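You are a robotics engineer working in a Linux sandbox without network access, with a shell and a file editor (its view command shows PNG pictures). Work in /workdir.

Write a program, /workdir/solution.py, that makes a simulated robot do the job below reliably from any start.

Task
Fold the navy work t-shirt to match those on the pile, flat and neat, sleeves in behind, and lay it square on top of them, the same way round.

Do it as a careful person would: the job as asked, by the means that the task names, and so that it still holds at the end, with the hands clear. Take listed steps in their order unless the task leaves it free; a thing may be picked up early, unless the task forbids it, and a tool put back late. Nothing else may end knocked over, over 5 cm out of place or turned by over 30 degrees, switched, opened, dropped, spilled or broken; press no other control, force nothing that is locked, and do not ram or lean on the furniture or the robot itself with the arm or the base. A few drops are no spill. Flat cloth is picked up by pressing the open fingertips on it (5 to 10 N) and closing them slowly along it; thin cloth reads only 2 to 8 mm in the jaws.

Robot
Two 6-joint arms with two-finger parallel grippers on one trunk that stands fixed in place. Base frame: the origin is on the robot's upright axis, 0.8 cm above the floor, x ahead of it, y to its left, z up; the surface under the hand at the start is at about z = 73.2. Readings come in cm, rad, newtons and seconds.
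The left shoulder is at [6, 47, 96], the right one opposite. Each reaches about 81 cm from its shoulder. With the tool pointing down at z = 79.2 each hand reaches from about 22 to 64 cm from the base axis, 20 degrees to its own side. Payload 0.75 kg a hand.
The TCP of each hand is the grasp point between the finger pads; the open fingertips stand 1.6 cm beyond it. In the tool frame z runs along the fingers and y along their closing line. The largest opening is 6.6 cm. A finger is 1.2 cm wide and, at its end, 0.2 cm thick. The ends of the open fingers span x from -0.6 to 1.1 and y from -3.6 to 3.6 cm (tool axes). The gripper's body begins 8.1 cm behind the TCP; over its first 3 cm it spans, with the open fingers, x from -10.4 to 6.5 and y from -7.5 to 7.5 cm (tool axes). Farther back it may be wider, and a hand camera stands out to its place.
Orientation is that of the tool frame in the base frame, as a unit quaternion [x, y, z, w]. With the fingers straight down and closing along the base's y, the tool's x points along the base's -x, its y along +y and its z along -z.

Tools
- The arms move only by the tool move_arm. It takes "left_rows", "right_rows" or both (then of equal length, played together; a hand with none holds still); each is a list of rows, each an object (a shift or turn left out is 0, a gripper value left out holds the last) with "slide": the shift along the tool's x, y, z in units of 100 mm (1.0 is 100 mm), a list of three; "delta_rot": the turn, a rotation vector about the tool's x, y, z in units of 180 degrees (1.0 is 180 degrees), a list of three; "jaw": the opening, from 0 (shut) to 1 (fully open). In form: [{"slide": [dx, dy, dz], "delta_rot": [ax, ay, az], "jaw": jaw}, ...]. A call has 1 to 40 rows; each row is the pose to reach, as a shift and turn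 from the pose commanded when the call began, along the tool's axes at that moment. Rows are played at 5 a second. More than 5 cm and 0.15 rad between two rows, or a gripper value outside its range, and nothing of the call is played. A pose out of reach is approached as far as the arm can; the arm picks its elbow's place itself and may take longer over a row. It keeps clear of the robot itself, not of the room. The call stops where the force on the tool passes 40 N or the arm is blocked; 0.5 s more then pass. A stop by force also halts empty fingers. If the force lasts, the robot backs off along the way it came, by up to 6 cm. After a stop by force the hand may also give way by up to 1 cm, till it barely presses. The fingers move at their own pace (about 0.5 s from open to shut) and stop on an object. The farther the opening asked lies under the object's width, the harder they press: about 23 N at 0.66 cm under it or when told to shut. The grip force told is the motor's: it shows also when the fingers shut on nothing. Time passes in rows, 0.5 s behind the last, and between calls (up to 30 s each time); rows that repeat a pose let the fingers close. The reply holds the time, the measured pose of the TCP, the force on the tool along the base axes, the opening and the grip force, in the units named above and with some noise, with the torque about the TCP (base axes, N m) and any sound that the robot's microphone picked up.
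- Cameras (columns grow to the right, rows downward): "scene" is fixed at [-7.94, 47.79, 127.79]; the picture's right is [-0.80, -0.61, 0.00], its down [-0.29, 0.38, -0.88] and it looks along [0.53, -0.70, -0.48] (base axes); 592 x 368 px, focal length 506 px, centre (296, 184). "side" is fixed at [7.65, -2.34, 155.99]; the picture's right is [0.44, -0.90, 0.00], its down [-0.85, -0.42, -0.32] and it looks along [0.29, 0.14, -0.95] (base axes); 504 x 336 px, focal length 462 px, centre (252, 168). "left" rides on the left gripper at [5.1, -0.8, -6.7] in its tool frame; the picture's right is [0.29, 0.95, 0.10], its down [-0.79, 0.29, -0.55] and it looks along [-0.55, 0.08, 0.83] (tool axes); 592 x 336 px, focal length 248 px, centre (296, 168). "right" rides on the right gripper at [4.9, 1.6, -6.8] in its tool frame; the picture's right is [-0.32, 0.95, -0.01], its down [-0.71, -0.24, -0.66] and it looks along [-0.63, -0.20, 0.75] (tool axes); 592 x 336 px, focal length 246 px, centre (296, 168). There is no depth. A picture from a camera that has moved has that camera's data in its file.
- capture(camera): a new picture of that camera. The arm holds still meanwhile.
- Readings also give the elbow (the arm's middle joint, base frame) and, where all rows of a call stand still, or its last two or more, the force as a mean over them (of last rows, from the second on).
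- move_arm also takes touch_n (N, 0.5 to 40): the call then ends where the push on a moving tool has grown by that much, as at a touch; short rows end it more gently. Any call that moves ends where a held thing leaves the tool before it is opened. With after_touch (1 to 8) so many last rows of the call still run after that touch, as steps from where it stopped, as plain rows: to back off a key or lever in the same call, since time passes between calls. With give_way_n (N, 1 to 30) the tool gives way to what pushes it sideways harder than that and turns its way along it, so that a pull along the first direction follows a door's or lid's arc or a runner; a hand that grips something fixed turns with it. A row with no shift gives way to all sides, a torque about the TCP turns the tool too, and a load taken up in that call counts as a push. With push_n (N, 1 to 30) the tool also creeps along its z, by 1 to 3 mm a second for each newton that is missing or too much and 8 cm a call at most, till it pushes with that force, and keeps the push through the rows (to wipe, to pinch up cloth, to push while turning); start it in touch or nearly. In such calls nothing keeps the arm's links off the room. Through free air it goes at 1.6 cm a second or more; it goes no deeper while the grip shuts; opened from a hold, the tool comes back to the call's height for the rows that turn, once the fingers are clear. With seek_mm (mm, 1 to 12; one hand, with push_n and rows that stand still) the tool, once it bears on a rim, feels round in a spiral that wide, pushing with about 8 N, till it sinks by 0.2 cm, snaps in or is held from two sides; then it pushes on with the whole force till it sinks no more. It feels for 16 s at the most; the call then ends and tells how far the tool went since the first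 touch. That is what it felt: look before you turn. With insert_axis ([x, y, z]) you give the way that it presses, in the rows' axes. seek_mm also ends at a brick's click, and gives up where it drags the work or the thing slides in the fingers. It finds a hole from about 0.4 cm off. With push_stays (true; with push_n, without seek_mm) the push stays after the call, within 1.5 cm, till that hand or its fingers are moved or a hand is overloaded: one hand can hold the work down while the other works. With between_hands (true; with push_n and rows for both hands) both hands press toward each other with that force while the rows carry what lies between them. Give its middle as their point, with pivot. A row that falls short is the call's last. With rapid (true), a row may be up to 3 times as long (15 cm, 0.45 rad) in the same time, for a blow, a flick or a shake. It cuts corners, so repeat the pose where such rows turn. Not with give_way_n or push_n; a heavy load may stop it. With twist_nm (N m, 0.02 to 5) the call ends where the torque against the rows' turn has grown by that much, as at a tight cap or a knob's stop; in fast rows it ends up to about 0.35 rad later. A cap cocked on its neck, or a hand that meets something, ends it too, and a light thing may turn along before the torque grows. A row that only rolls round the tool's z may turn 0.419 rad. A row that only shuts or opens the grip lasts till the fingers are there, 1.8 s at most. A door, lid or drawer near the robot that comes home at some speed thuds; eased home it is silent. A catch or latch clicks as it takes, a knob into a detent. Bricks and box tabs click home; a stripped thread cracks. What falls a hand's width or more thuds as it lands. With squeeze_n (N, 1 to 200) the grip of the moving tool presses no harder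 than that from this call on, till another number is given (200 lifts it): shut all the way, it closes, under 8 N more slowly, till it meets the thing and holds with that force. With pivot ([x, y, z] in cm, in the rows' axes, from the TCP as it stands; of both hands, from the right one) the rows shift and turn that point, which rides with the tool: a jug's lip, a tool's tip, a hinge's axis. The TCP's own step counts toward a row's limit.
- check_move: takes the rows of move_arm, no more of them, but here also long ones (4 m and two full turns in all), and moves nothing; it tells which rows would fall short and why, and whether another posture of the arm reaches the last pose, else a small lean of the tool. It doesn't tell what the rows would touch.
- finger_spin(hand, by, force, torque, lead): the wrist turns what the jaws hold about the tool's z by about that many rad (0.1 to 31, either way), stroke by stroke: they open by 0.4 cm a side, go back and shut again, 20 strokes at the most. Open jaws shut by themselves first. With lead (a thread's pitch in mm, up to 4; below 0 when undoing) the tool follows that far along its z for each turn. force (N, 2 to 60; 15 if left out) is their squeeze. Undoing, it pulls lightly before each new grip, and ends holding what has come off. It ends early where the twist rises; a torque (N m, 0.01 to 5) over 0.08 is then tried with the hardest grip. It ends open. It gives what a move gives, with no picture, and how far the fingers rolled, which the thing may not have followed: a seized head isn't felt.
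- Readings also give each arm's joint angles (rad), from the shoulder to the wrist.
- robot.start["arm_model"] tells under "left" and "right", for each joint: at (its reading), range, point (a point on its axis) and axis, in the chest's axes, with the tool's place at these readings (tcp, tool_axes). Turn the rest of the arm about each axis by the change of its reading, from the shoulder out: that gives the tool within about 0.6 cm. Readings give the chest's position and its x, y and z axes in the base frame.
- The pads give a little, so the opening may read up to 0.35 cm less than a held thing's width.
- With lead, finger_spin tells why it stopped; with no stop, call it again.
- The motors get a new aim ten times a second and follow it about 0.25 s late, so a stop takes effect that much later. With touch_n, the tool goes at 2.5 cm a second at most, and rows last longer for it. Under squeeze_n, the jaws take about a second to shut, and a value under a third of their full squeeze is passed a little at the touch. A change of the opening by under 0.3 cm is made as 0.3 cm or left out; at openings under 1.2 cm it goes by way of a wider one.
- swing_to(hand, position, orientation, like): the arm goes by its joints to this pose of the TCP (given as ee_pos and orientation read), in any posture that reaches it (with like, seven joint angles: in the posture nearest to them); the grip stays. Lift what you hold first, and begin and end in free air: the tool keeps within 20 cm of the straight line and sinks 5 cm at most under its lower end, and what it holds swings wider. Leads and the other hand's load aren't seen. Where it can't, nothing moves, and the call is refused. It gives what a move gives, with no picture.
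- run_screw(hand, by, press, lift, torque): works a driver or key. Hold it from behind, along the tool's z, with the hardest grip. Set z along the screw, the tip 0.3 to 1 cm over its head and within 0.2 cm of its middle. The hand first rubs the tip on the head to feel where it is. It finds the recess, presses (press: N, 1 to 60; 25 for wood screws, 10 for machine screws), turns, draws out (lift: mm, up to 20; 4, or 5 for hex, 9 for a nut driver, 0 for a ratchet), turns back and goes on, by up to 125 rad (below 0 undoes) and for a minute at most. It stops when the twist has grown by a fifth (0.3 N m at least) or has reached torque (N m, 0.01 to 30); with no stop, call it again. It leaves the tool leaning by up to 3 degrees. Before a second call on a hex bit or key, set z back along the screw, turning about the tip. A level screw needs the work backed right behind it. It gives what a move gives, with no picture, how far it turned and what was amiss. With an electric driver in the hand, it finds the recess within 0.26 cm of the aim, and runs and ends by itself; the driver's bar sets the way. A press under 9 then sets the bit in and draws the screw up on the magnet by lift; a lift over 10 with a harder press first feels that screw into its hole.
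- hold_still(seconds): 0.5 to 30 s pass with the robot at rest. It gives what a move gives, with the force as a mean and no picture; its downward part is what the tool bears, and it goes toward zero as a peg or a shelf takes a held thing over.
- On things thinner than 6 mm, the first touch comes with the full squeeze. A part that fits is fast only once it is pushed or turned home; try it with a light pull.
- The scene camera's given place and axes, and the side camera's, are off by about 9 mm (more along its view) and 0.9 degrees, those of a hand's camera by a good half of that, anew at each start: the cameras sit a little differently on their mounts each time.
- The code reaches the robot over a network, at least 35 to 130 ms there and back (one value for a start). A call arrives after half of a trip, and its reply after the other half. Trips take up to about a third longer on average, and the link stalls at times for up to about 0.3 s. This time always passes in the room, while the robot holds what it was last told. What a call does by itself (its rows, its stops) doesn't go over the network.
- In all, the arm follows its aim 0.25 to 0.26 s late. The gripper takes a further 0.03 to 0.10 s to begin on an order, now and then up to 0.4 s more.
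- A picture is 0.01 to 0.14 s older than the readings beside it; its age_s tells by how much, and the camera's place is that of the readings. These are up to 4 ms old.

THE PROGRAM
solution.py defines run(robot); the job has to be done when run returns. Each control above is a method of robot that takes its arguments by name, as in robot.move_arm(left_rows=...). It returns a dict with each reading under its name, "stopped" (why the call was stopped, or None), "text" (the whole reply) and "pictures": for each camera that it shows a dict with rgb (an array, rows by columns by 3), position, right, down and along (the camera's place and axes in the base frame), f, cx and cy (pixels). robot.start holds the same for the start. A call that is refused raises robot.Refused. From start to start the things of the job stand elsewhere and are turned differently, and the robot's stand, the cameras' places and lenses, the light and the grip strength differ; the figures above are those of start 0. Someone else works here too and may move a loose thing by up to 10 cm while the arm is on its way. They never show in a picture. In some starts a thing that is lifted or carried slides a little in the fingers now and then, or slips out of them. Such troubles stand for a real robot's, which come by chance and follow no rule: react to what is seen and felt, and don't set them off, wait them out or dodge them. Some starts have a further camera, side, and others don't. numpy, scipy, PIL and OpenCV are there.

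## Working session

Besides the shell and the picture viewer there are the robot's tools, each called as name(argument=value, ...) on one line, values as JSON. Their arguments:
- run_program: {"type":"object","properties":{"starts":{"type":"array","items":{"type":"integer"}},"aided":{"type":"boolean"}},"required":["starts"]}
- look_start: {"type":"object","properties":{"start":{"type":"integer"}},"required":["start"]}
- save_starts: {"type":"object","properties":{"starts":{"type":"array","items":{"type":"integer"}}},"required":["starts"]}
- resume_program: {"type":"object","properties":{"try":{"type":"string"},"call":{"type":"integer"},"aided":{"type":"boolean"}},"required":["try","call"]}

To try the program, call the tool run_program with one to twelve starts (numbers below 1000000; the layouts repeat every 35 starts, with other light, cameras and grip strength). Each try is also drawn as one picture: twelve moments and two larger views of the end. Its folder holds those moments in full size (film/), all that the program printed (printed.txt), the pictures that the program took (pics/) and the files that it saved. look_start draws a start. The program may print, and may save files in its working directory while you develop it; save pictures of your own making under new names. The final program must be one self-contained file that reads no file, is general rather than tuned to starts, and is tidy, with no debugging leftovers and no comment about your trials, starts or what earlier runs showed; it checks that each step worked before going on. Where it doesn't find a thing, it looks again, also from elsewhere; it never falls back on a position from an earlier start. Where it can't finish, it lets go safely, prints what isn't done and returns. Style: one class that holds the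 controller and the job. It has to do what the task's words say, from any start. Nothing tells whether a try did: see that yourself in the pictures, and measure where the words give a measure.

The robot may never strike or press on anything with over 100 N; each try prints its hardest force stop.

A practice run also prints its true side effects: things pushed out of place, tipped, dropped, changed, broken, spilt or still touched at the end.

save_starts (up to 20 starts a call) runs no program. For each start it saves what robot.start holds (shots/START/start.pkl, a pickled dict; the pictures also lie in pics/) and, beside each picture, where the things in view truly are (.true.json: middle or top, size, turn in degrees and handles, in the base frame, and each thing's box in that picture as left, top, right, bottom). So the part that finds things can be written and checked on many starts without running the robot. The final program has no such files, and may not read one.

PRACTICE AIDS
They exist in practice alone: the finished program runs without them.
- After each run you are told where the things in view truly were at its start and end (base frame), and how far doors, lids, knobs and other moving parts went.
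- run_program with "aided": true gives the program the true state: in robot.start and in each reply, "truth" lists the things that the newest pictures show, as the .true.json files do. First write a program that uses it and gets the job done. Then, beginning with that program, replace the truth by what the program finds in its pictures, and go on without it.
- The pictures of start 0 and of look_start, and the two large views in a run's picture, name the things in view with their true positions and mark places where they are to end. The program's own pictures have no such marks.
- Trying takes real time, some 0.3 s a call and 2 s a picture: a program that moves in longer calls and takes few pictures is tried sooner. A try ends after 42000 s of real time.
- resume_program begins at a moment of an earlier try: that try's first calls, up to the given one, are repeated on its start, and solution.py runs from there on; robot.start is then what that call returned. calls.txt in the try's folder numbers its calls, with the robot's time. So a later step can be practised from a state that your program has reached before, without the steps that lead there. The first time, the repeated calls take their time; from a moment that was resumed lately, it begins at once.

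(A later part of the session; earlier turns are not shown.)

```bash
cd /workdir && cat src/var.json && wc -l src/*.py && cat tools/build.sh && cat src/1_head.py src/2_motion.py
```

```text
{"306": {"drop": "right"}, "308": {"drop": "right"}, "309": {"drop": "right"}, "310": {"drop": "right"}, "311": {"drop": "right"}, "312": {"drop": "left"}}  155 src/1_head.py
  195 src/2_motion.py
  164 src/3_vision.py
  145 src/4_find.py
  335 src/5_job.py
   70 src/9_debug.py
 1064 total
#!/bin/bash
# build.sh [final]
cd /workdir
if [ "$1" = final ]; then cat src/[1-8]_*.py | grep -v '#D$' > solution.py; else cat src/[1-9]_*.py > solution.py; fi
cat src/[1-9]_*.py > /workdir/tools/dbg.py
python3 -m py_compile solution.py
"""Folds a crumpled t-shirt like those on the pile and lays it square on top of them.

Lengths are in cm and headings in degrees, in the base frame; heights count from the table top.
"""
import itertools

import cv2
import numpy as np
from scipy import ndimage
from scipy.optimize import least_squares
from scipy.spatial.transform import Rotation

# The robot: arm lengths, the beam that carries the arms, and points round a gripper (tool axes, from the finger tips).
HANDS = ('left', 'right')
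SIDE = {'left': 1, 'right': -1}
SHOULDER = {'left': np.array([6., 47., 96.]), 'right': np.array([6., -47., 96.])}
UPPER, FORE, WRIST, TIP, ELBOW_OFFSET, REACH = 30.59, 30.0, 19.98, 1.6, 0.197, 59.2
BEAM_X, BEAM_Z = 18.2, 87.2
HULL = np.array([*itertools.product((-10.4, -2, 6.5), (-7.5, 0, 7.5), (-9.7, -12.7)),
                 *itertools.product((-4, 4), (-4, 4), (-17, -21.6))])
FINGERS = np.array([(0, side * (3.6 + 0.4 * back), -back) for side in (-1, 1) for back in (2.5, 5, 7.5)])
UP = np.array([0., 0., 1.])

# Likely size of the errors that calibration finds. Arm: joint zeros, joint give, camera mount. Fixed camera: its pose.
ARM_DOUBT = np.r_[np.radians([.5, .5, .7, 2.5, 1.5, 3, .4, .4, 1.5, 1, .4, .4, .4]), .3, .3, .3]
FIXED_DOUBT = np.diag([.01, .01, .01, .8, .8, .8])
ERRORS = {'left': slice(0, 16), 'right': slice(16, 32), 'scene': slice(32, 38), 'side': slice(38, 44)}

# The chart, a view of the table from straight above: its columns run along x, its rows along y.
CELL, ORIGIN, CHART = 0.2, np.array([6., -80.]), (440, 750)

# The shirt, lying flat: its width, its collar's width, and how far the fold across is from the hem.
HEM, COLLAR, HEM_TO_FOLD = 46.5, 14., 30.6

# The pile: its pose while the shirt is folded onto it, and the radius at which its friction acts when it turns.
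DOCK, FRICTION_RADIUS = (np.array([48., -22.]), -55.), 13.2


class Setback(Exception):
    """A step has not worked."""


class Slipped(Setback):
    """A hand has lost the shirt."""


class Moved(Setback):
    """The shirt no longer lies as the last pictures showed it."""


def unit(v):
    return np.asarray(v, float) / max(np.linalg.norm(v), 1e-9)


def heading(angle):
    return np.array([np.cos(np.radians(angle)), np.sin(np.radians(angle))])


def bearing(v):
    return np.degrees(np.arctan2(v[1], v[0]))


def wrap(angle):
    return (angle + 180) % 360 - 180


def offset(point, angle, ahead, left=0.):
    """The place so far ahead and to the left of point, for someone who faces along angle."""
    return np.asarray(point[:2], float) + ahead * heading(angle) + left * heading(angle + 90)


def arc(start, end, share):
    """The pose at that share of the steady shift and turn from one pose, a (place, heading), to another."""
    shift, turn = end[0] - start[0], end[1] - start[1]
    chord = share * np.sinc(share * turn / 360) / np.sinc(turn / 360) * np.linalg.norm(shift)
    return offset(start[0], bearing(shift) + (share - 1) * turn / 2, chord), start[1] + share * turn


def local(points, place, angle):
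    """How far points lie ahead and to the left of a place, for someone who faces along angle."""
    return (np.asarray(points) - place) @ np.array([heading(angle), heading(angle + 90)]).T


def disk(radius):
    size = 2 * int(round(radius / CELL)) + 1
    return cv2.getStructuringElement(cv2.MORPH_ELLIPSE, (size, size))


def places(mask):
    """Where the set cells of a chart lie."""
    return ORIGIN + CELL * np.argwhere(mask)[:, ::-1]


def sample(chart, points):
    """What a chart holds at these places."""
    cells = np.clip(np.rint((np.asarray(points) - ORIGIN) / CELL).astype(int), 0, np.array(CHART) - 1)
    return chart[cells[..., 1], cells[..., 0]]


def attitude(yaw, lean=0., toward=0.):
    """Tool axes: fingers down, turned by yaw, then leaned with the tips toward a bearing."""
    lean, toward = np.radians(lean), np.radians(toward)
    tilt = np.stack([lean * np.sin(toward), -lean * np.cos(toward), 0 * lean * toward], -1)
    turn = Rotation.from_rotvec(tilt) * Rotation.from_euler('z', yaw, degrees=True)
    return turn.as_matrix() @ np.diag([-1., 1., -1.])


def arm_shape(hand, tip, along):
    """For tools that point along these ways: wrist from the shoulder, upper arm's angle from upright, forearm's way."""
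    wrist = tip - (WRIST + TIP) * along - SHOULDER[hand]
    span, out = np.linalg.norm(wrist, axis=1), np.hypot(wrist[:, 0], wrist[:, 1])
    bend = np.arccos(np.clip((span ** 2 - UPPER ** 2 - FORE ** 2) / (2 * UPPER * FORE), -1, 1))
    upper = np.arctan2(out, wrist[:, 2]) - np.arctan2(FORE * np.sin(bend), UPPER + FORE * np.cos(bend))
    return wrist, upper, np.c_[(np.sin(upper + bend) / out)[:, None] * wrist[:, :2], np.cos(upper + bend)]


def strain(hand, tip, axes, floor, reach=REACH):
    """How far each attitude is from being usable with the finger tips at tip; 0 where it is."""
    wrist, upper, fore = arm_shape(hand, tip, axes[:, :, 2])
    pitch = np.arccos(np.clip((fore * axes[:, :, 2]).sum(1), -1, 1))
    hull = tip + np.einsum('nij,kj->nki', axes, np.r_[HULL, FINGERS])
    beam = np.minimum(BEAM_X - hull[..., 0], BEAM_Z - hull[..., 2]).max(1)
    over = [np.linalg.norm(wrist, axis=1) - reach, 20 * (upper - ELBOW_OFFSET - 1.17), 10 * (pitch - 2.08), beam,
            floor + 2.0 - hull[:, :len(HULL), 2].min(1)]
    return np.maximum(over, 0).sum(0)


def posture(hand, tip, yaw, floor, level=False):
    """The least leaning attitude that reaches tip, and its strain. level keeps both fingers equally high."""
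    if level:
        lean = np.arange(-40., 48.)
        toward, cost = np.full(len(lean), float(yaw)), abs(lean)
    else:
        lean, side = (g.ravel() for g in np.meshgrid(np.arange(0., 110., 2.), np.arange(-180., 180., 15.)))
        toward = bearing(tip - SHOULDER[hand]) + side
        cost = lean * (1 + abs(side) / 300)
    axes = attitude(yaw, lean, toward)
    bad = strain(hand, tip, axes, floor, REACH - 1 if level else REACH)
    best = np.argmin(1e4 * bad + cost)
    return axes[best], bad[best]


def levers(hand, tip, axes, point):
    """How each of an arm's errors turns (rows 0 to 2) and shifts (rows 3 to 5) a point that rides on its tool."""
    (wrist,), _, (fore,) = arm_shape(hand, tip, axes[None, :, 2])
    across = unit(np.cross(UP, wrist))
    pitch = np.cross(fore, axes[:, 2])
    pitch = unit(pitch * np.sign(pitch @ across) + 0.05 * across)
    hinges = np.array([UP, across, across, fore, pitch, axes[:, 2]])
    pivots = SHOULDER[hand] + np.array([0 * UP, 0 * UP, wrist - FORE * fore, wrist, wrist, wrist])
    joints = np.hstack([hinges, np.cross(hinges, point - pivots)]).T
    load = np.cross(hinges, tip - pivots)[:, 2] / [1, 50, 40, 10, 10, 1]
    return np.hstack([joints, (joints * load)[:, 1:5], np.kron(np.eye(2), axes)]) * ARM_DOUBT


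class ShirtFolder:
    """The controller and the job."""

    def __init__(self, robot):
        self.robot = robot
        self.state = dict(robot.start)
        self.errors = np.zeros(ERRORS['side'].stop)
        self.sent = {h: self.reading(h) for h in HANDS}
        self.aim = dict(self.sent)
        self.yaw = dict.fromkeys(HANDS, 0.)
        self.table = 74.
        self.edge = self.size = self.print = self.height = self.home = self.pile = None

    # ---------------------------------------------------------------- moving

    def reading(self, hand):
        """The finger tips and the tool's axes as the motors tell them."""
        axes = Rotation.from_quat(self.state[hand + '_orientation']).as_matrix()
        return np.array(self.state[hand + '_ee_pos']) + TIP * axes[:, 2], axes

    def amend(self, hand, pose, sign):
        """Turns a pose as read into the true one (sign 1), or a true one into what to ask for (sign -1)."""
        tip, axes = pose
        change = sign * levers(hand, tip, axes, tip)[:, :10] @ self.errors[ERRORS[hand]][:10]
        return tip + change[3:], Rotation.from_rotvec(change[:3]).as_matrix() @ axes

    def tip(self, hand):
        return self.amend(hand, self.reading(hand), 1)[0]

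    def lag(self, hand):
        return self.aim[hand][0] - self.tip(hand)

    def grip(self, hand):
        return self.state[hand + '_gripper_width'], self.state[hand + '_grip_force']

    def holds(self, hand, least=0.04):
        width, force = self.grip(hand)
        return least < width < 1.2 and force > 1.5

    def easy_yaw(self, hand, place, yaw):
        """The yaw nearest to the given one with which both fingers reach down to a place."""
        return min(yaw + np.arange(-60., 61., 3.),
                   key=lambda a: 1e3 * posture(hand, np.r_[place, self.table - 0.5], a, self.table, True)[1] + abs(a - yaw))

    def swing(self, hand, tip, axes, yaw):
        """Takes an empty hand through free air to a pose."""
        pose = self.amend(hand, (np.array(tip, float), axes), -1)
        self.state.update(self.robot.swing_to(hand=hand, position=(pose[0] - TIP * pose[1][:, 2]).tolist(),
                                              orientation=Rotation.from_matrix(pose[1]).as_quat().tolist()))
        self.sent[hand], self.aim[hand], self.yaw[hand] = pose, (np.array(tip, float), axes), yaw
        self.arrived([hand])

    def arrived(self, hands):
        """Raises a setback if the last move was stopped, or has fallen well short."""
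        self.rep('move', hands)  #D
        why = self.state['stopped'] or next((k for k in self.state if 'out of reach' in k), None)
        if not why:
            return
        near = max(np.linalg.norm(self.lag(hand)) for hand in hands) < 3
        self.state = {k: v for k, v in self.state.items() if 'out of reach' not in k}
        for hand in HANDS if self.state['stopped'] else hands:
            self.sent[hand] = self.reading(hand)
            self.aim[hand] = self.amend(hand, self.sent[hand], 1)
        if self.state['stopped'] or not near:
            raise (Slipped if 'left the tool' in why else Setback)(f'a move ended early ({why})')

    def glide(self, goals, step=4.5, jaw=None, hold=0, **options):
        """Moves along straight lines, step a row. goals: for each hand equally many (finger tips, tool axes)."""
        paths = {h: [self.sent[h]] for h in goals}
        for poses in zip(*goals.values()):
            ends = {h: self.amend(h, pose, -1) for h, pose in zip(goals, poses)}
            moves = {h: (tip - paths[h][-1][0], Rotation.from_matrix(axes @ paths[h][-1][1].T).as_rotvec())
                     for h, (tip, axes) in ends.items()}
            count = 1 + int(max(max(np.linalg.norm(shift) / step, np.linalg.norm(turn) / 0.14) - 0.02
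                                for shift, turn in moves.values()))
            for h, (shift, turn) in moves.items():
                tip, axes = paths[h][-1]
                paths[h] += [(tip + t * shift, Rotation.from_rotvec(t * turn).as_matrix() @ axes)
                             for t in np.arange(1, count + 1) / count]
        paths = {h: path[1:] + path[-1:] * hold for h, path in paths.items()}
        self.aim.update({h: poses[-1] for h, poses in goals.items()})
        grip = {} if jaw is None else {'jaw': float(jaw)}
        for first in range(0, max(map(len, paths.values())), 40):
            rows = {}
            for h, path in paths.items():
                (tip0, axes0), part = self.sent[h], path[first:first + 40]
                rows[h + '_rows'] = [
                    {'slide': (axes0.T @ (tip - tip0 - TIP * (axes - axes0)[:, 2]) / 10).tolist(),
                     'delta_rot': (Rotation.from_matrix(axes0.T @ axes).as_rotvec() / np.pi).tolist(), **grip}
                    for tip, axes in part]
            self.state.update(self.robot.move_arm(**rows, **options))
            self.sent.update({h: path[:first + 40][-1] for h, path in paths.items()})
            self.arrived(list(goals))

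    def go(self, ways, step=4.5, **options):
        """ways: for each hand equally many (x, y, height[, yaw]). The tools lean only as far as they must."""
        at = {h: np.r_[self.aim[h][0], self.yaw[h]] for h in ways}
        goals = {h: [] for h in ways}
        for points in zip(*ways.values()):
            ends = {h: np.r_[p, at[h][len(p):]] + [0, 0, self.table, 0] for h, p in zip(ways, points)}
            count = 1 + int(max(max(np.linalg.norm((ends[h] - at[h])[:3]) / (2 * step), abs(ends[h] - at[h])[3] / 45)
                                for h in ways))
            for h, t in itertools.product(ways, np.arange(1, count + 1) / count):
                *tip, yaw = at[h] + t * (ends[h] - at[h])
                goals[h].append((np.array(tip), posture(h, np.array(tip), yaw, self.table)[0]))
                if (b := strain(h, np.array(tip), goals[h][-1][1][None], self.table)[0]) > 0: log('  !! strain', h, np.array(tip), b)  #D
            at = ends
        for h in ways:
            self.yaw[h] = at[h][3]
        self.glide(goals, step, **options)

    def carry(self, ways, **options):
        """Moves the hands that hold the shirt, and checks that they still do."""
        self.go(ways, **options)
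        if not all(map(self.holds, ways)):
            raise Slipped('the shirt has slipped out of the fingers')

    def press(self, spots, height=0., jaw=0., level=True, force=5., views=None):
        """Sets the finger tips down on what lies at about that height. spots: for each hand (place, yaw).

        With the views that the spots were chosen from, it first makes sure that the cloth still lies as they show it.
        """
        poses, above = {}, {}
        for h, (place, yaw) in spots.items():
            tip = np.r_[place, self.table + height]
            axes, bad = posture(h, tip, yaw, self.table + height, level)
            if bad > 0.8:
                raise Setback(f'the {h} hand cannot reach {np.round(place)}')
            tip += UP * max(-1.1 * axes[2, 0], 0.6 * axes[2, 0])
            poses[h], self.yaw[h] = (tip, axes), yaw
            tip = tip + 3 * UP - 8 * axes[:, 2]
            above[h] = [(tip, posture(h, tip, yaw, self.table, level)[0])]
        self.glide(above, jaw=jaw)
        if views and self.has_moved(views, spots):
            raise Moved('the shirt keeps being moved')
        self.glide({h: [(tip + 2 * UP, axes)] for h, (tip, axes) in poses.items()})
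        free = {h: self.state[h + '_force'][2] for h in spots}
        poses = {h: (tip + self.lag(h) * [0.7, 0.7, 0], axes) for h, (tip, axes) in poses.items()}
        give = {h: min(1, (np.linalg.norm(spots[h][0] - SHOULDER[h][:2]) / 40) ** 2) for h in spots}
        deeper = {h: [(tip + d * UP, axes) for d in (1.6, 0.9, 0.45 - 0.3 * give[h])] for h, (tip, axes) in poses.items()}
        for _ in range(16):
            try:
                self.glide(deeper)
            except Setback:
                if 'force' not in (self.state['stopped'] or ''):
                    raise
            lack = {h: force + free[h] - self.state[h + '_force'][2] for h in spots if self.lag(h)[2] > -0.9}
            deeper = {h: [(self.aim[h][0] - UP * give[h] * (0.25 + min(f, 6) / 15), self.aim[h][1])]
                      for h, f in lack.items() if f > 0}
            if not deeper:
                return
        raise Setback('the finger tips have met nothing')

    def pinch(self, spots, views, opening, enough, inward=(0, 0)):
        """Pinches up flat cloth till the fingers hold enough of it, and tells where they did.

        spots: for each hand (place, yaw). enough: tells from width and force whether a hold is good.
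        inward: the shift from one try to the next.
        """
        spots, wanting = dict(spots), list(spots)
        for more in (0, 1, 2):
            self.press({h: spots[h] for h in wanting}, jaw=min(1, opening + 0.2 * more), force=5 + 2 * more,
                       views=None if more else views)
            down = {h: self.aim[h] for h in wanting}
            self.glide({h: [down[h]] * 2 for h in wanting}, jaw=0, squeeze_n=18)
            self.glide({h: [(tip + d * UP, axes) for d in (0.2, 1, 3)] for h, (tip, axes) in down.items()},
                       jaw=0, squeeze_n=200)
            log('PINCH', self.stage, more, {h: (self.state[h + '_gripper_width'], self.state[h + '_grip_force']) for h in wanting})  #D
            wanting = [h for h in wanting if not (self.holds(h) and (more == 2 or enough(*self.grip(h))))]
            if not wanting:
                return {h: place for h, (place, _) in spots.items()}
            self.glide({h: [(down[h][0] + 1.5 * UP, down[h][1])] for h in wanting}, jaw=opening)
            for h in wanting:
                place = spots[h][0] + inward
                yaw = self.easy_yaw(h, place, spots[h][1])
                if posture(h, np.r_[place, self.table], yaw, self.table, True)[1] < 0.5:
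                    spots[h] = place, yaw
        raise Setback('a pinch has caught no cloth')

    def let_go(self, ways, opening=0.45):
        """Opens the hands and lifts them off. ways: for each hand the level shift with which it leaves."""
        goals = {}
        for h, way in ways.items():
            tip, axes = self.aim[h]
            goals[h] = [(tip, axes), (tip + np.r_[0.5 * way, 0.6], axes)]
            goals[h] += [(p, posture(h, p, self.yaw[h], self.table)[0]) for p in tip + [(*way, 2.5), (*way, 8)]]
        self.glide(goals, jaw=opening)

    def feel(self, place, height):
        """The z of the surface at a place, by touch."""
        self.press({'right': (place, 0.)}, height + 0.6, jaw=0.2, level=False)
        z = self.tip('right')[2]
        self.go({'right': [(*place, 14)]})
        return z
```

```bash
cd /workdir && cat src/5_job.py
```

```text
    # ---------------------------------------------------------------- the job

    def survey(self):
        """Looks over the table from many sides, calibrates on that, measures table and pile, and finds the shirt."""
        self.mark('survey')  #D
        views = []
        for hand in HANDS:
            self.swing(hand, (30, 45 * SIDE[hand], 113.4), attitude(0.), 0.)
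            views.append(self.shoot(hand))
        fixed = [self.shoot(camera) for camera in ('scene', 'side') if camera in self.robot.start['pictures']]
        for hand in HANDS:
            for x, y, z, yaw, lean in ((35, 35, 116.4, -45., 0.), (42, 30, 114.4, -90., 0.), (42, 20, 104.4, -90., 15.),
                                       (34, 12, 104.4, 0., 15.), (39.5, 8, 93.5, 0., 20.), (41.5, 40, 108.4, 0., 15.)):
                yaw *= SIDE[hand]
                self.swing(hand, (x, y * SIDE[hand], z), attitude(yaw, lean, yaw + 180), yaw)
                views.append(self.shoot(hand))
        if not self.calibrate(views + fixed):
            raise Setback('the pictures do not fit together')
        self.edge = self.find_edge(views)
        if abs(self.edge.deriv()(0)) > 0.4:
            raise Setback('the table stands so far askew that the hands cannot lay the shirt out on it')
        try:
            self.measure_pile(views[1:2] + views[-6:])
        except Setback:
            self.search(self.measure_pile, {'right': (42, -42)}, {'right': (56, -42)})
        self.home = self.pile
        cloth, bare, _ = self.chart(views)
        free = places(cv2.erode(np.uint8(bare), disk(3.5)))
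        spot = free[np.linalg.norm(free - (36, -22), axis=1).argmin()]
        top = self.feel(offset(self.pile[0], self.pile[1], -8), 4)
        self.table = self.feel(spot, 0)
        self.height = top - self.table
        log('table', self.table, 'height', self.height, 'edge', self.edge.c); self.truth()  #D
        heap = places(self.beside_pile(cloth)).mean(0)
        return {h: heap + (-8, 14 * SIDE[h]) for h in HANDS}, False

    def find_pile(self, middle, angle, height=2.5):
        """Looks where the pile is, starting from where it should be."""
        views = []
        for ahead, left, enough in ((-7, -2, 0.8), (3, -2, 0.6), (-2, -14, 0.35)):
            views += self.look({'right': offset(middle, angle, ahead, left)}, 44)
            *pose, fit = self.match_pile(views, middle, angle, height)
            log('pile', pose[0], '%.1f fit %.2f' % (pose[1], fit)); self.truth(0)  #D
            if fit > enough:
                self.pile = tuple(pose)
                return
        raise Setback('the pile is not in sight')

    def stroke(self, start, end):
        """The way (x, y, yaw) of finger tips that push the pile along an arc between two poses, and its cost."""
        shift, turn = end[0] - start[0], end[1] - start[1]
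        way = wrap(bearing(shift) - start[1] - turn / 2 - 45) + 45
        lever = FRICTION_RADIUS ** 2 * np.radians(turn) * np.sinc(turn / 360) / (np.linalg.norm(shift) + 0.01)
        face = 90 * round(way / 90)
        back, half = self.size[::-1 if face % 180 else 1] / 2 + (2 * (face == 180), 0)
        ahead, left = heading(way - face)
        aside = -(lever + back * left) / ahead
        grip = offset((0, 0), face, -back, np.clip(aside, 4.5 - half, half - 4.5))
        poses = [arc(start, end, t) for t in np.linspace(0, 1, 7)]
        path = np.array([(*offset(*pose, *grip), pose[1] + face) for pose in poses])
        out = path[:, :2] - SHOULDER['right'][:2]
        faults = [abs(aside) - half + 3.5, (abs(way - face) - 28) / 3, np.linalg.norm(out, axis=1).max() - 60,
                  27 - path[:, 0].min(), path[:, 1].max() + 7, (abs(bearing(out.T) - path[:, 2]).max() - 160) / 3]
        length = np.linalg.norm(np.diff(path[:, :2], axis=0), axis=1).sum()
        return path, 10 + length + length ** 2 / 30 + abs(way - face) / 5 + 30 * np.maximum(faults, 0).sum()

    def next_stroke(self, goal, slack):
        """Of the cheapest one or two strokes that push the pile near a pose: the first one's end and way, and their cost."""
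        shift, turn = goal[0] - self.pile[0], goal[1] - self.pile[1]
        plans = []
        for miss in slack * np.array(list(itertools.product(np.linspace(-1, 1, 5), repeat=3))):
            end = goal[0] + miss[:2], goal[1] + 3 * miss[2]
            path, cost = self.stroke(self.pile, end)
            plans.append((end, path, cost + 12 * np.sum((miss / slack) ** 2)))
        for *aside, share in itertools.product(range(-12, 13, 2), range(-12, 13, 2), (0.2, 0.35, 0.5, 0.65, 0.8)):
            via = goal[0] - shift / 2 + aside, goal[1] - share * turn
            if abs(aside[1]) < abs(shift[1]) / 2 + 3 and via[0][0] > self.edge(via[0][1]) + 17:
                path, cost = self.stroke(self.pile, via)
                plans.append((via, path, cost + self.stroke(via, goal)[1]))
        return min(plans, key=lambda plan: plan[2])

    def push_pile(self, end, path, height):
        """Pushes the pile by its side with the open fingers, and looks where it has got to."""
        log('stroke', self.pile, end, path[[0, -1]].ravel())  #D
        first, last = (offset(p, p[2], -2.5 - height / 2) for p in path[[0, -1]])
        self.go({'right': [(*first, 18, path[0, 2]), (*first, 1.7)]}, jaw=1)
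        self.go({'right': [(*offset(p, p[2], 0.5), 1.7, p[2]) for p in path]}, step=2.5)
        self.go({'right': [(*last, 3), (*last, 18)]})
        self.find_pile(*end, height)

    def draw_pile(self, place):
        """Draws the pile straight to a place, with the finger tips on its top, and looks where it has got to."""
        log('draw', self.pile, place)  #D
        lead = unit(place - self.pile[0])
        self.press({'right': (self.pile[0] + 9 * lead, 0.)}, self.height, jaw=0.6, level=False)
        self.go({'right': [(*place + 10 * lead, self.aim['right'][0][2] - self.table)]}, step=2.5)
        self.go({'right': [(*place + 10 * lead, 14)]})
        self.find_pile(place, self.pile[1])

    def make_room(self):
        """Draws the pile aside if it stands where the shirt is to be laid out, or too far off to be pushed from there."""
        self.mark('room')  #D
        (x, y), angle = self.pile
        leftmost = y + abs(heading(angle))[::-1] @ self.size / 2
        if x > 53 or leftmost > -23.5:
            self.draw_pile(np.array([max(min(x, 47), self.edge(y) + 18), y - max(leftmost + 27, 0)]))

    def docked(self):
        """Whether the pile stands where both hands reach it."""
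        shift = offset(*self.pile, -self.size[0] / 2) - offset(*DOCK, -self.size[0] / 2)
        return np.hypot(np.linalg.norm(shift) / 4.5, (self.pile[1] - DOCK[1]) / 17) < 1

    def fetch_pile(self, pin):
        """Slides the pile to where both hands reach it, while the left hand keeps the shirt in its place."""
        self.mark('fetch')  #D
        untouched = self.pile is self.home
        self.find_pile(*self.pile)
        if untouched and not self.at_home():
            self.home = self.pile
        if self.docked():
            return
        self.press({'left': (pin, 20.)}, level=False)
        for _ in range(8):
            end, path, cost = self.next_stroke((DOCK[0] - (1.5, 0), DOCK[1] - 3), 2.5)
            log('cost %.0f' % cost)  #D
            if cost < 60 + 2.5 * np.linalg.norm(DOCK[0] - self.pile[0]):
                self.push_pile(end, path, 2.5)
            else:
                self.draw_pile(DOCK[0] - (3, (self.pile[1] - DOCK[1]) / 3.5))
            if self.docked():
                self.go({'left': [(*pin, 12)]})
                return
        raise Setback('the pile does not slide to where both hands reach it')

    def at_home(self):
        return np.linalg.norm(self.home[0] - self.pile[0]) < 2.5 and abs(self.home[1] - self.pile[1]) < 10

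    def return_pile(self):
        """Pushes the pile back to where it stood."""
        self.mark('return')  #D
        for _ in range(8):
            if self.home is None or self.at_home():
                return
            self.push_pile(*self.next_stroke(self.home, 1.2)[:2], 5)
        raise Setback('it does not slide there')

    def over(self, place, height):
        """The point at that height over a place, or higher where the pile is in the way."""
        gap = max(abs(local(place, *self.pile)) - self.size / 2)
        return *place, max(height, (self.height + 2.5) * (gap < 5))

    def find_hem(self, guess, strung_out):
        """The corners of the hem, and the views that show them. A corner too near the robot is first drawn out."""
        def look():
            sights = [{h: guess[h] + (0, left) for h in HANDS} for left in (-6, 6)]
            return self.search(lambda seen: self.hem_corners(seen, guess, strung_out), *sights)

        views, corners = look()
        for h in HANDS:
            if corners[h][0] < 19.4:
                log('corners', corners); self.truth()  #D
                spot, way = np.array([20.7, corners[h][1] - 1.2 * SIDE[h]]), np.array([3.8, 6. * SIDE[h]])
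                self.press({h: (spot, 0.)}, views=views)
                self.go({h: [(*spot + way, self.aim[h][0][2] - self.table), (*spot + way, 10)]}, step=2)
                drawn = corners[h] + way
                views, corners = look()
                if np.linalg.norm(corners[h] - drawn) > 4.5:
                    corners[h] = drawn
        log('corners', corners); self.truth()  #D
        return views, corners

    def spread(self, lie):
        """Lifts the shirt by the corners of its hem, and lays its lower half flat and face up, the hem farthest."""
        self.mark('spread')  #D
        views, corners = self.find_hem(*lie)
        yaw = bearing(corners['left'] - corners['right']) - 90
        self.pinch({h: (offset(corners[h], yaw, max(0.6, 20.3 - corners[h][0]), -0.35 * SIDE[h]), yaw) for h in HANDS},
                   views, 0.6, lambda width, force: width > 0.12 and force > 12)
        drop, axis = np.array([max(25., self.edge(8) + 2), 8.]), -5.
        length = min(47, 73.5 - drop[0])

        def both(points, twist):
            return {h: [(*self.over(offset(drop, axis, ahead, (HEM / 2 - (1 if z < 10 else 1.8)) * SIDE[h]), z),
                         axis + twist * SIDE[h] * np.clip((70 - z) / 25, 0, 1)) for ahead, z in points] for h in HANDS}

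        self.carry(both([(9, 35), (2, 70), (0, 72)], 0), hold=2)
        if var('drop', ''): self.glide({VAR['drop']: [self.aim[VAR.pop('drop')]] * 2}, jaw=0.5); raise Slipped('test')  #D
        self.carry(both([(0, 59), (0, length - 2), (length - 4, 4), (length, 2)], 80), step=3.5)
        self.let_go({h: np.array([0.5, 0.5 * SIDE[h]]) for h in HANDS})
        return {h: offset(drop, axis, length, HEM / 2 * SIDE[h]) for h in HANDS}

    def fold_in_half(self, corners):
        """Lifts the shirt at the middle of each side, and lays it down with its lower half beneath."""
        self.mark('half')  #D
        sights = [{h: corners[h] - (back, inward * SIDE[h]) for h in HANDS} for back, inward in ((14, 2), (36, 6))]
        views, ends = self.search(lambda seen: self.waist(seen, corners), *sights)
        self.spy(); self.truth()  #D
        self.pinch({h: (ends[h], -90. * SIDE[h]) for h in HANDS}, views, 0.7, lambda width, force: width > 0.26)
        self.spy('left'); self.truth()  #D
        half, taut = np.linalg.norm(ends['left'] - ends['right']) / 2, 1.6
        neck, axis = np.array([32., -5.]), 14.

        def both(points):
            return {h: [(*self.over(offset(neck, axis, ahead, (half + more) * SIDE[h]), z), axis - 90 * SIDE[h])
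                        for ahead, more, z in points] for h in HANDS}

        self.carry(both([(6, 0, 18), (-3, taut, 40), (-5, taut, 42)]), hold=2)
        self.spy('scene')  #D
        self.carry(both([(-4.5, taut, 36.5), (4.5, taut, 28), (29, taut, 3.2), (33, taut, 2), (35, 0.4, 1.7)]), step=3.5)
        self.let_go({h: np.array([0.5, 0.5 * SIDE[h]]) for h in HANDS})
        return neck, axis

    def fold_sides(self, pose):
        """Hangs the shirt from one fold line, and lays it on the pile, out and back, so that both sides end up beneath."""
        self.mark('sides')  #D
        neck, axis = pose
        corner = offset(neck, axis, 35.5, HEM / 2)
        sights = {'left': corner - (8, 6), 'right': offset(neck, axis, 14, 1)}
        shoulder, waist = self.search(lambda seen: (self.shoulder(seen, neck, axis), self.fold_end(seen, corner)), sights)[1]
        self.spy(); self.truth()  #D
        length = np.linalg.norm(waist - shoulder)
        chest = shoulder + np.clip(1.2 * (length - 25.6), 0, 6) * unit(waist - shoulder)
        self.fetch_pile(shoulder + (1.5, -2))
        self.mark('sides')  #D
        views, waist = self.search(lambda seen: self.fold_end(seen, corner), sights)
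        self.spy(); self.truth()  #D
        axis = bearing(waist - shoulder)
        log('span', length, np.linalg.norm(waist - shoulder), 'axis', axis)  #D
        twist = {'left': -90, 'right': 0}
        self.go({'left': [(*waist - (4, 0), 16, axis + twist['left'])]})
        chest = self.pinch({'right': (chest, self.easy_yaw('right', chest, axis))},
                           views, 1., lambda width, force: width + force / 130 > 0.65, 1.5 * heading(axis))['right']
        self.pinch({'left': (waist, self.easy_yaw('left', waist, axis + twist['left']))},
                   None, 0.72, lambda width, force: width > 0.12)
        spare = np.linalg.norm(chest - shoulder)
        start, end = (chest + waist) / 2, offset(*self.pile, -spare / 2 - 1.1, 3.7 - self.size[1] / 2)
        out = self.pile[1] + 91
        stages = [(start + t * (end - start), axis + k * (out + 90 - axis), z)
                  for t, k, z in ((0, 0.15, 20), (0, 0.4, 56 + self.height), (1, 1, 55 + self.height))]

        def aside(hand, z, taut=2.4):
            return SIDE[hand] * (length - spare + taut + z / 32) / 2

        self.carry({h: [(*offset(middle, angle, aside(h, z)), z, angle + twist[h])
                        for middle, angle, z in stages] for h in HANDS}, hold=8)
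        self.spy('side', 'scene'); self.truth()  #D
        width, hang = self.size[1], (HEM + self.size[1]) / 2
        drift = 2.4 - 0.4 * local(self.pile[0], *DOCK)[1]

        def both(points):
            return {h: [np.r_[offset(end, out, ahead, aside(h, z, *taut) - share * drift), z + self.height]
                        for ahead, share, z, *taut in points] for h in HANDS}

        self.carry(both([(-0.7, 0, hang + 15), (10.8, 0.45, hang + 1), (20.3, 0.67, hang - 3.5), (width + 0.7, 1, width - 6.5),
                         (width - 9.5, 1, width - 2), (width - 14, 1, width - 7.5), (4, 0, 5.5)]), step=3.2)
        behind = {h: np.r_[self.lag(h)[:2] @ heading(out) * heading(out), 0.6 * self.lag(h)[2]] for h in HANDS}
        self.carry({h: way + behind[h] for h, way in both([(0, 0, 3.3, 3), (0, 0, 3.1, 0)]).items()}, step=2.5)
        self.spy('side', 'scene', 'left', 'right')  #D
        self.let_go({'left': offset((0, 0), out, -0.4, 0.7), 'right': offset((0, 0), out, -1.5, -0.7)})
        self.go({'left': [(30, 30, 30, 0)], 'right': [(*self.aim['right'][0][:2], 26, 30)]})

    def pat(self):
        """Pats the folds along both sides flat."""
        self.mark('pat')  #D
        way = [(*offset(*self.pile, ahead * side, (self.size[1] / 2 - 3.5) * side), self.height + z, self.pile[1] + 90)
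               for side in (-1, 1) for ahead in np.array([-11, 0, 11]) - 2 * side for z in (10, 1.2, 1.1, 10)]
        self.go({'right': way}, jaw=1)

    def inspect(self):
        """Checks that the shirt lies square on the pile, print up and the same way round, with nothing sticking out."""
        self.mark('check')  #D
        views = [view for ahead in (-7, 7) for view in self.look({'right': offset(*self.pile, ahead)}, 44)]
        cloth, bare, marks = self.chart(views, self.height + 1.5)
        line = self.outline(cloth)
        line = line[sample(cv2.dilate(np.uint8(bare), disk(1)), line) > 0]
        beyond = (abs(local(line, *self.pile)) - self.size / 2).max(initial=0)
        middle, angle, fit = self.match([(marks, self.print)], *self.pile, 0.7)
        log('inspect beyond %.1f fit %.2f angle %.1f' % (beyond, fit, angle - self.pile[1]), local(middle, *self.pile)); self.spy('side', 'scene'); self.truth()  #D
        if beyond > 3.5 or fit < 0.3 or np.linalg.norm(middle - self.pile[0]) > 4:
            raise Setback('it does not lie square on the pile')

    def stand_back(self, hands=HANDS):
        """Opens hands and lifts them clear."""
        self.go({h: [(*self.aim[h][0][:2], max(self.aim[h][0][2] - self.table, 15)), (32, 40 * SIDE[h], 30, 0)]
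                 for h in hands}, jaw=1)

    def lay_down(self):
        """Frees the hands. If the shirt hangs from one, strings it out on the table, and tells how it should lie."""
        self.mark('lay')  #D
        hand = next((h for h in HANDS if self.holds(h) and self.tip(h)[2] > self.table + 15), None)
        self.stand_back([h for h in HANDS if h != hand])
        if hand is None:
            return None
        side = SIDE[hand]
        far, y = np.array([56 + 3 * side, 4 - 6 * side]), 12 + 33 * side
        near = np.array([max(27., self.edge(y) + 5), y])
        yaw, length = bearing(far - near), min(np.linalg.norm(far - near), 50)
        self.go({hand: [(50, 2 + 6 * side, 67, yaw), (*far, length), self.over(near, 2)]}, step=3.5)
        self.let_go({hand: -heading(yaw)})
        return {h: offset(near, yaw - 5 * side, (HEM - 1.5) * (h != hand)) for h in HANDS}, True

    def fold(self):
        """The steps in their order. Each hands on what it knows of the shirt, and starts anew if the shirt is moved."""
        known = self.survey()
        self.make_room()
        for step in (self.spread, self.fold_in_half, self.fold_sides):
            for last in (False, False, False, True):
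                try:
                    known = step(known)
                    break
                except Moved:
                    if last:
                        raise
                except Slipped:
                    if last or step != self.spread:
                        raise
                    known = self.lay_down() or known
        self.pat()
        self.inspect()

    def run(self):
        for part, failure in ((self.fold, 'The shirt is not neatly folded on the pile'),
                              (self.lay_down, 'The shirt could not be laid down gently'),
                              (self.return_pile, 'The pile is not back in its place'),
                              (self.stand_back, 'The hands are not clear')):
            try:
                part()
            except (Setback, self.robot.Refused) as trouble:
                print(f'{failure}: {trouble}.')
                log('TROUBLE', trouble); self.spy('side', 'left', 'right')  #D
        self.spy('side', 'scene'); self.truth()  #D


def run(robot):
    ShirtFolder(robot).run()
```

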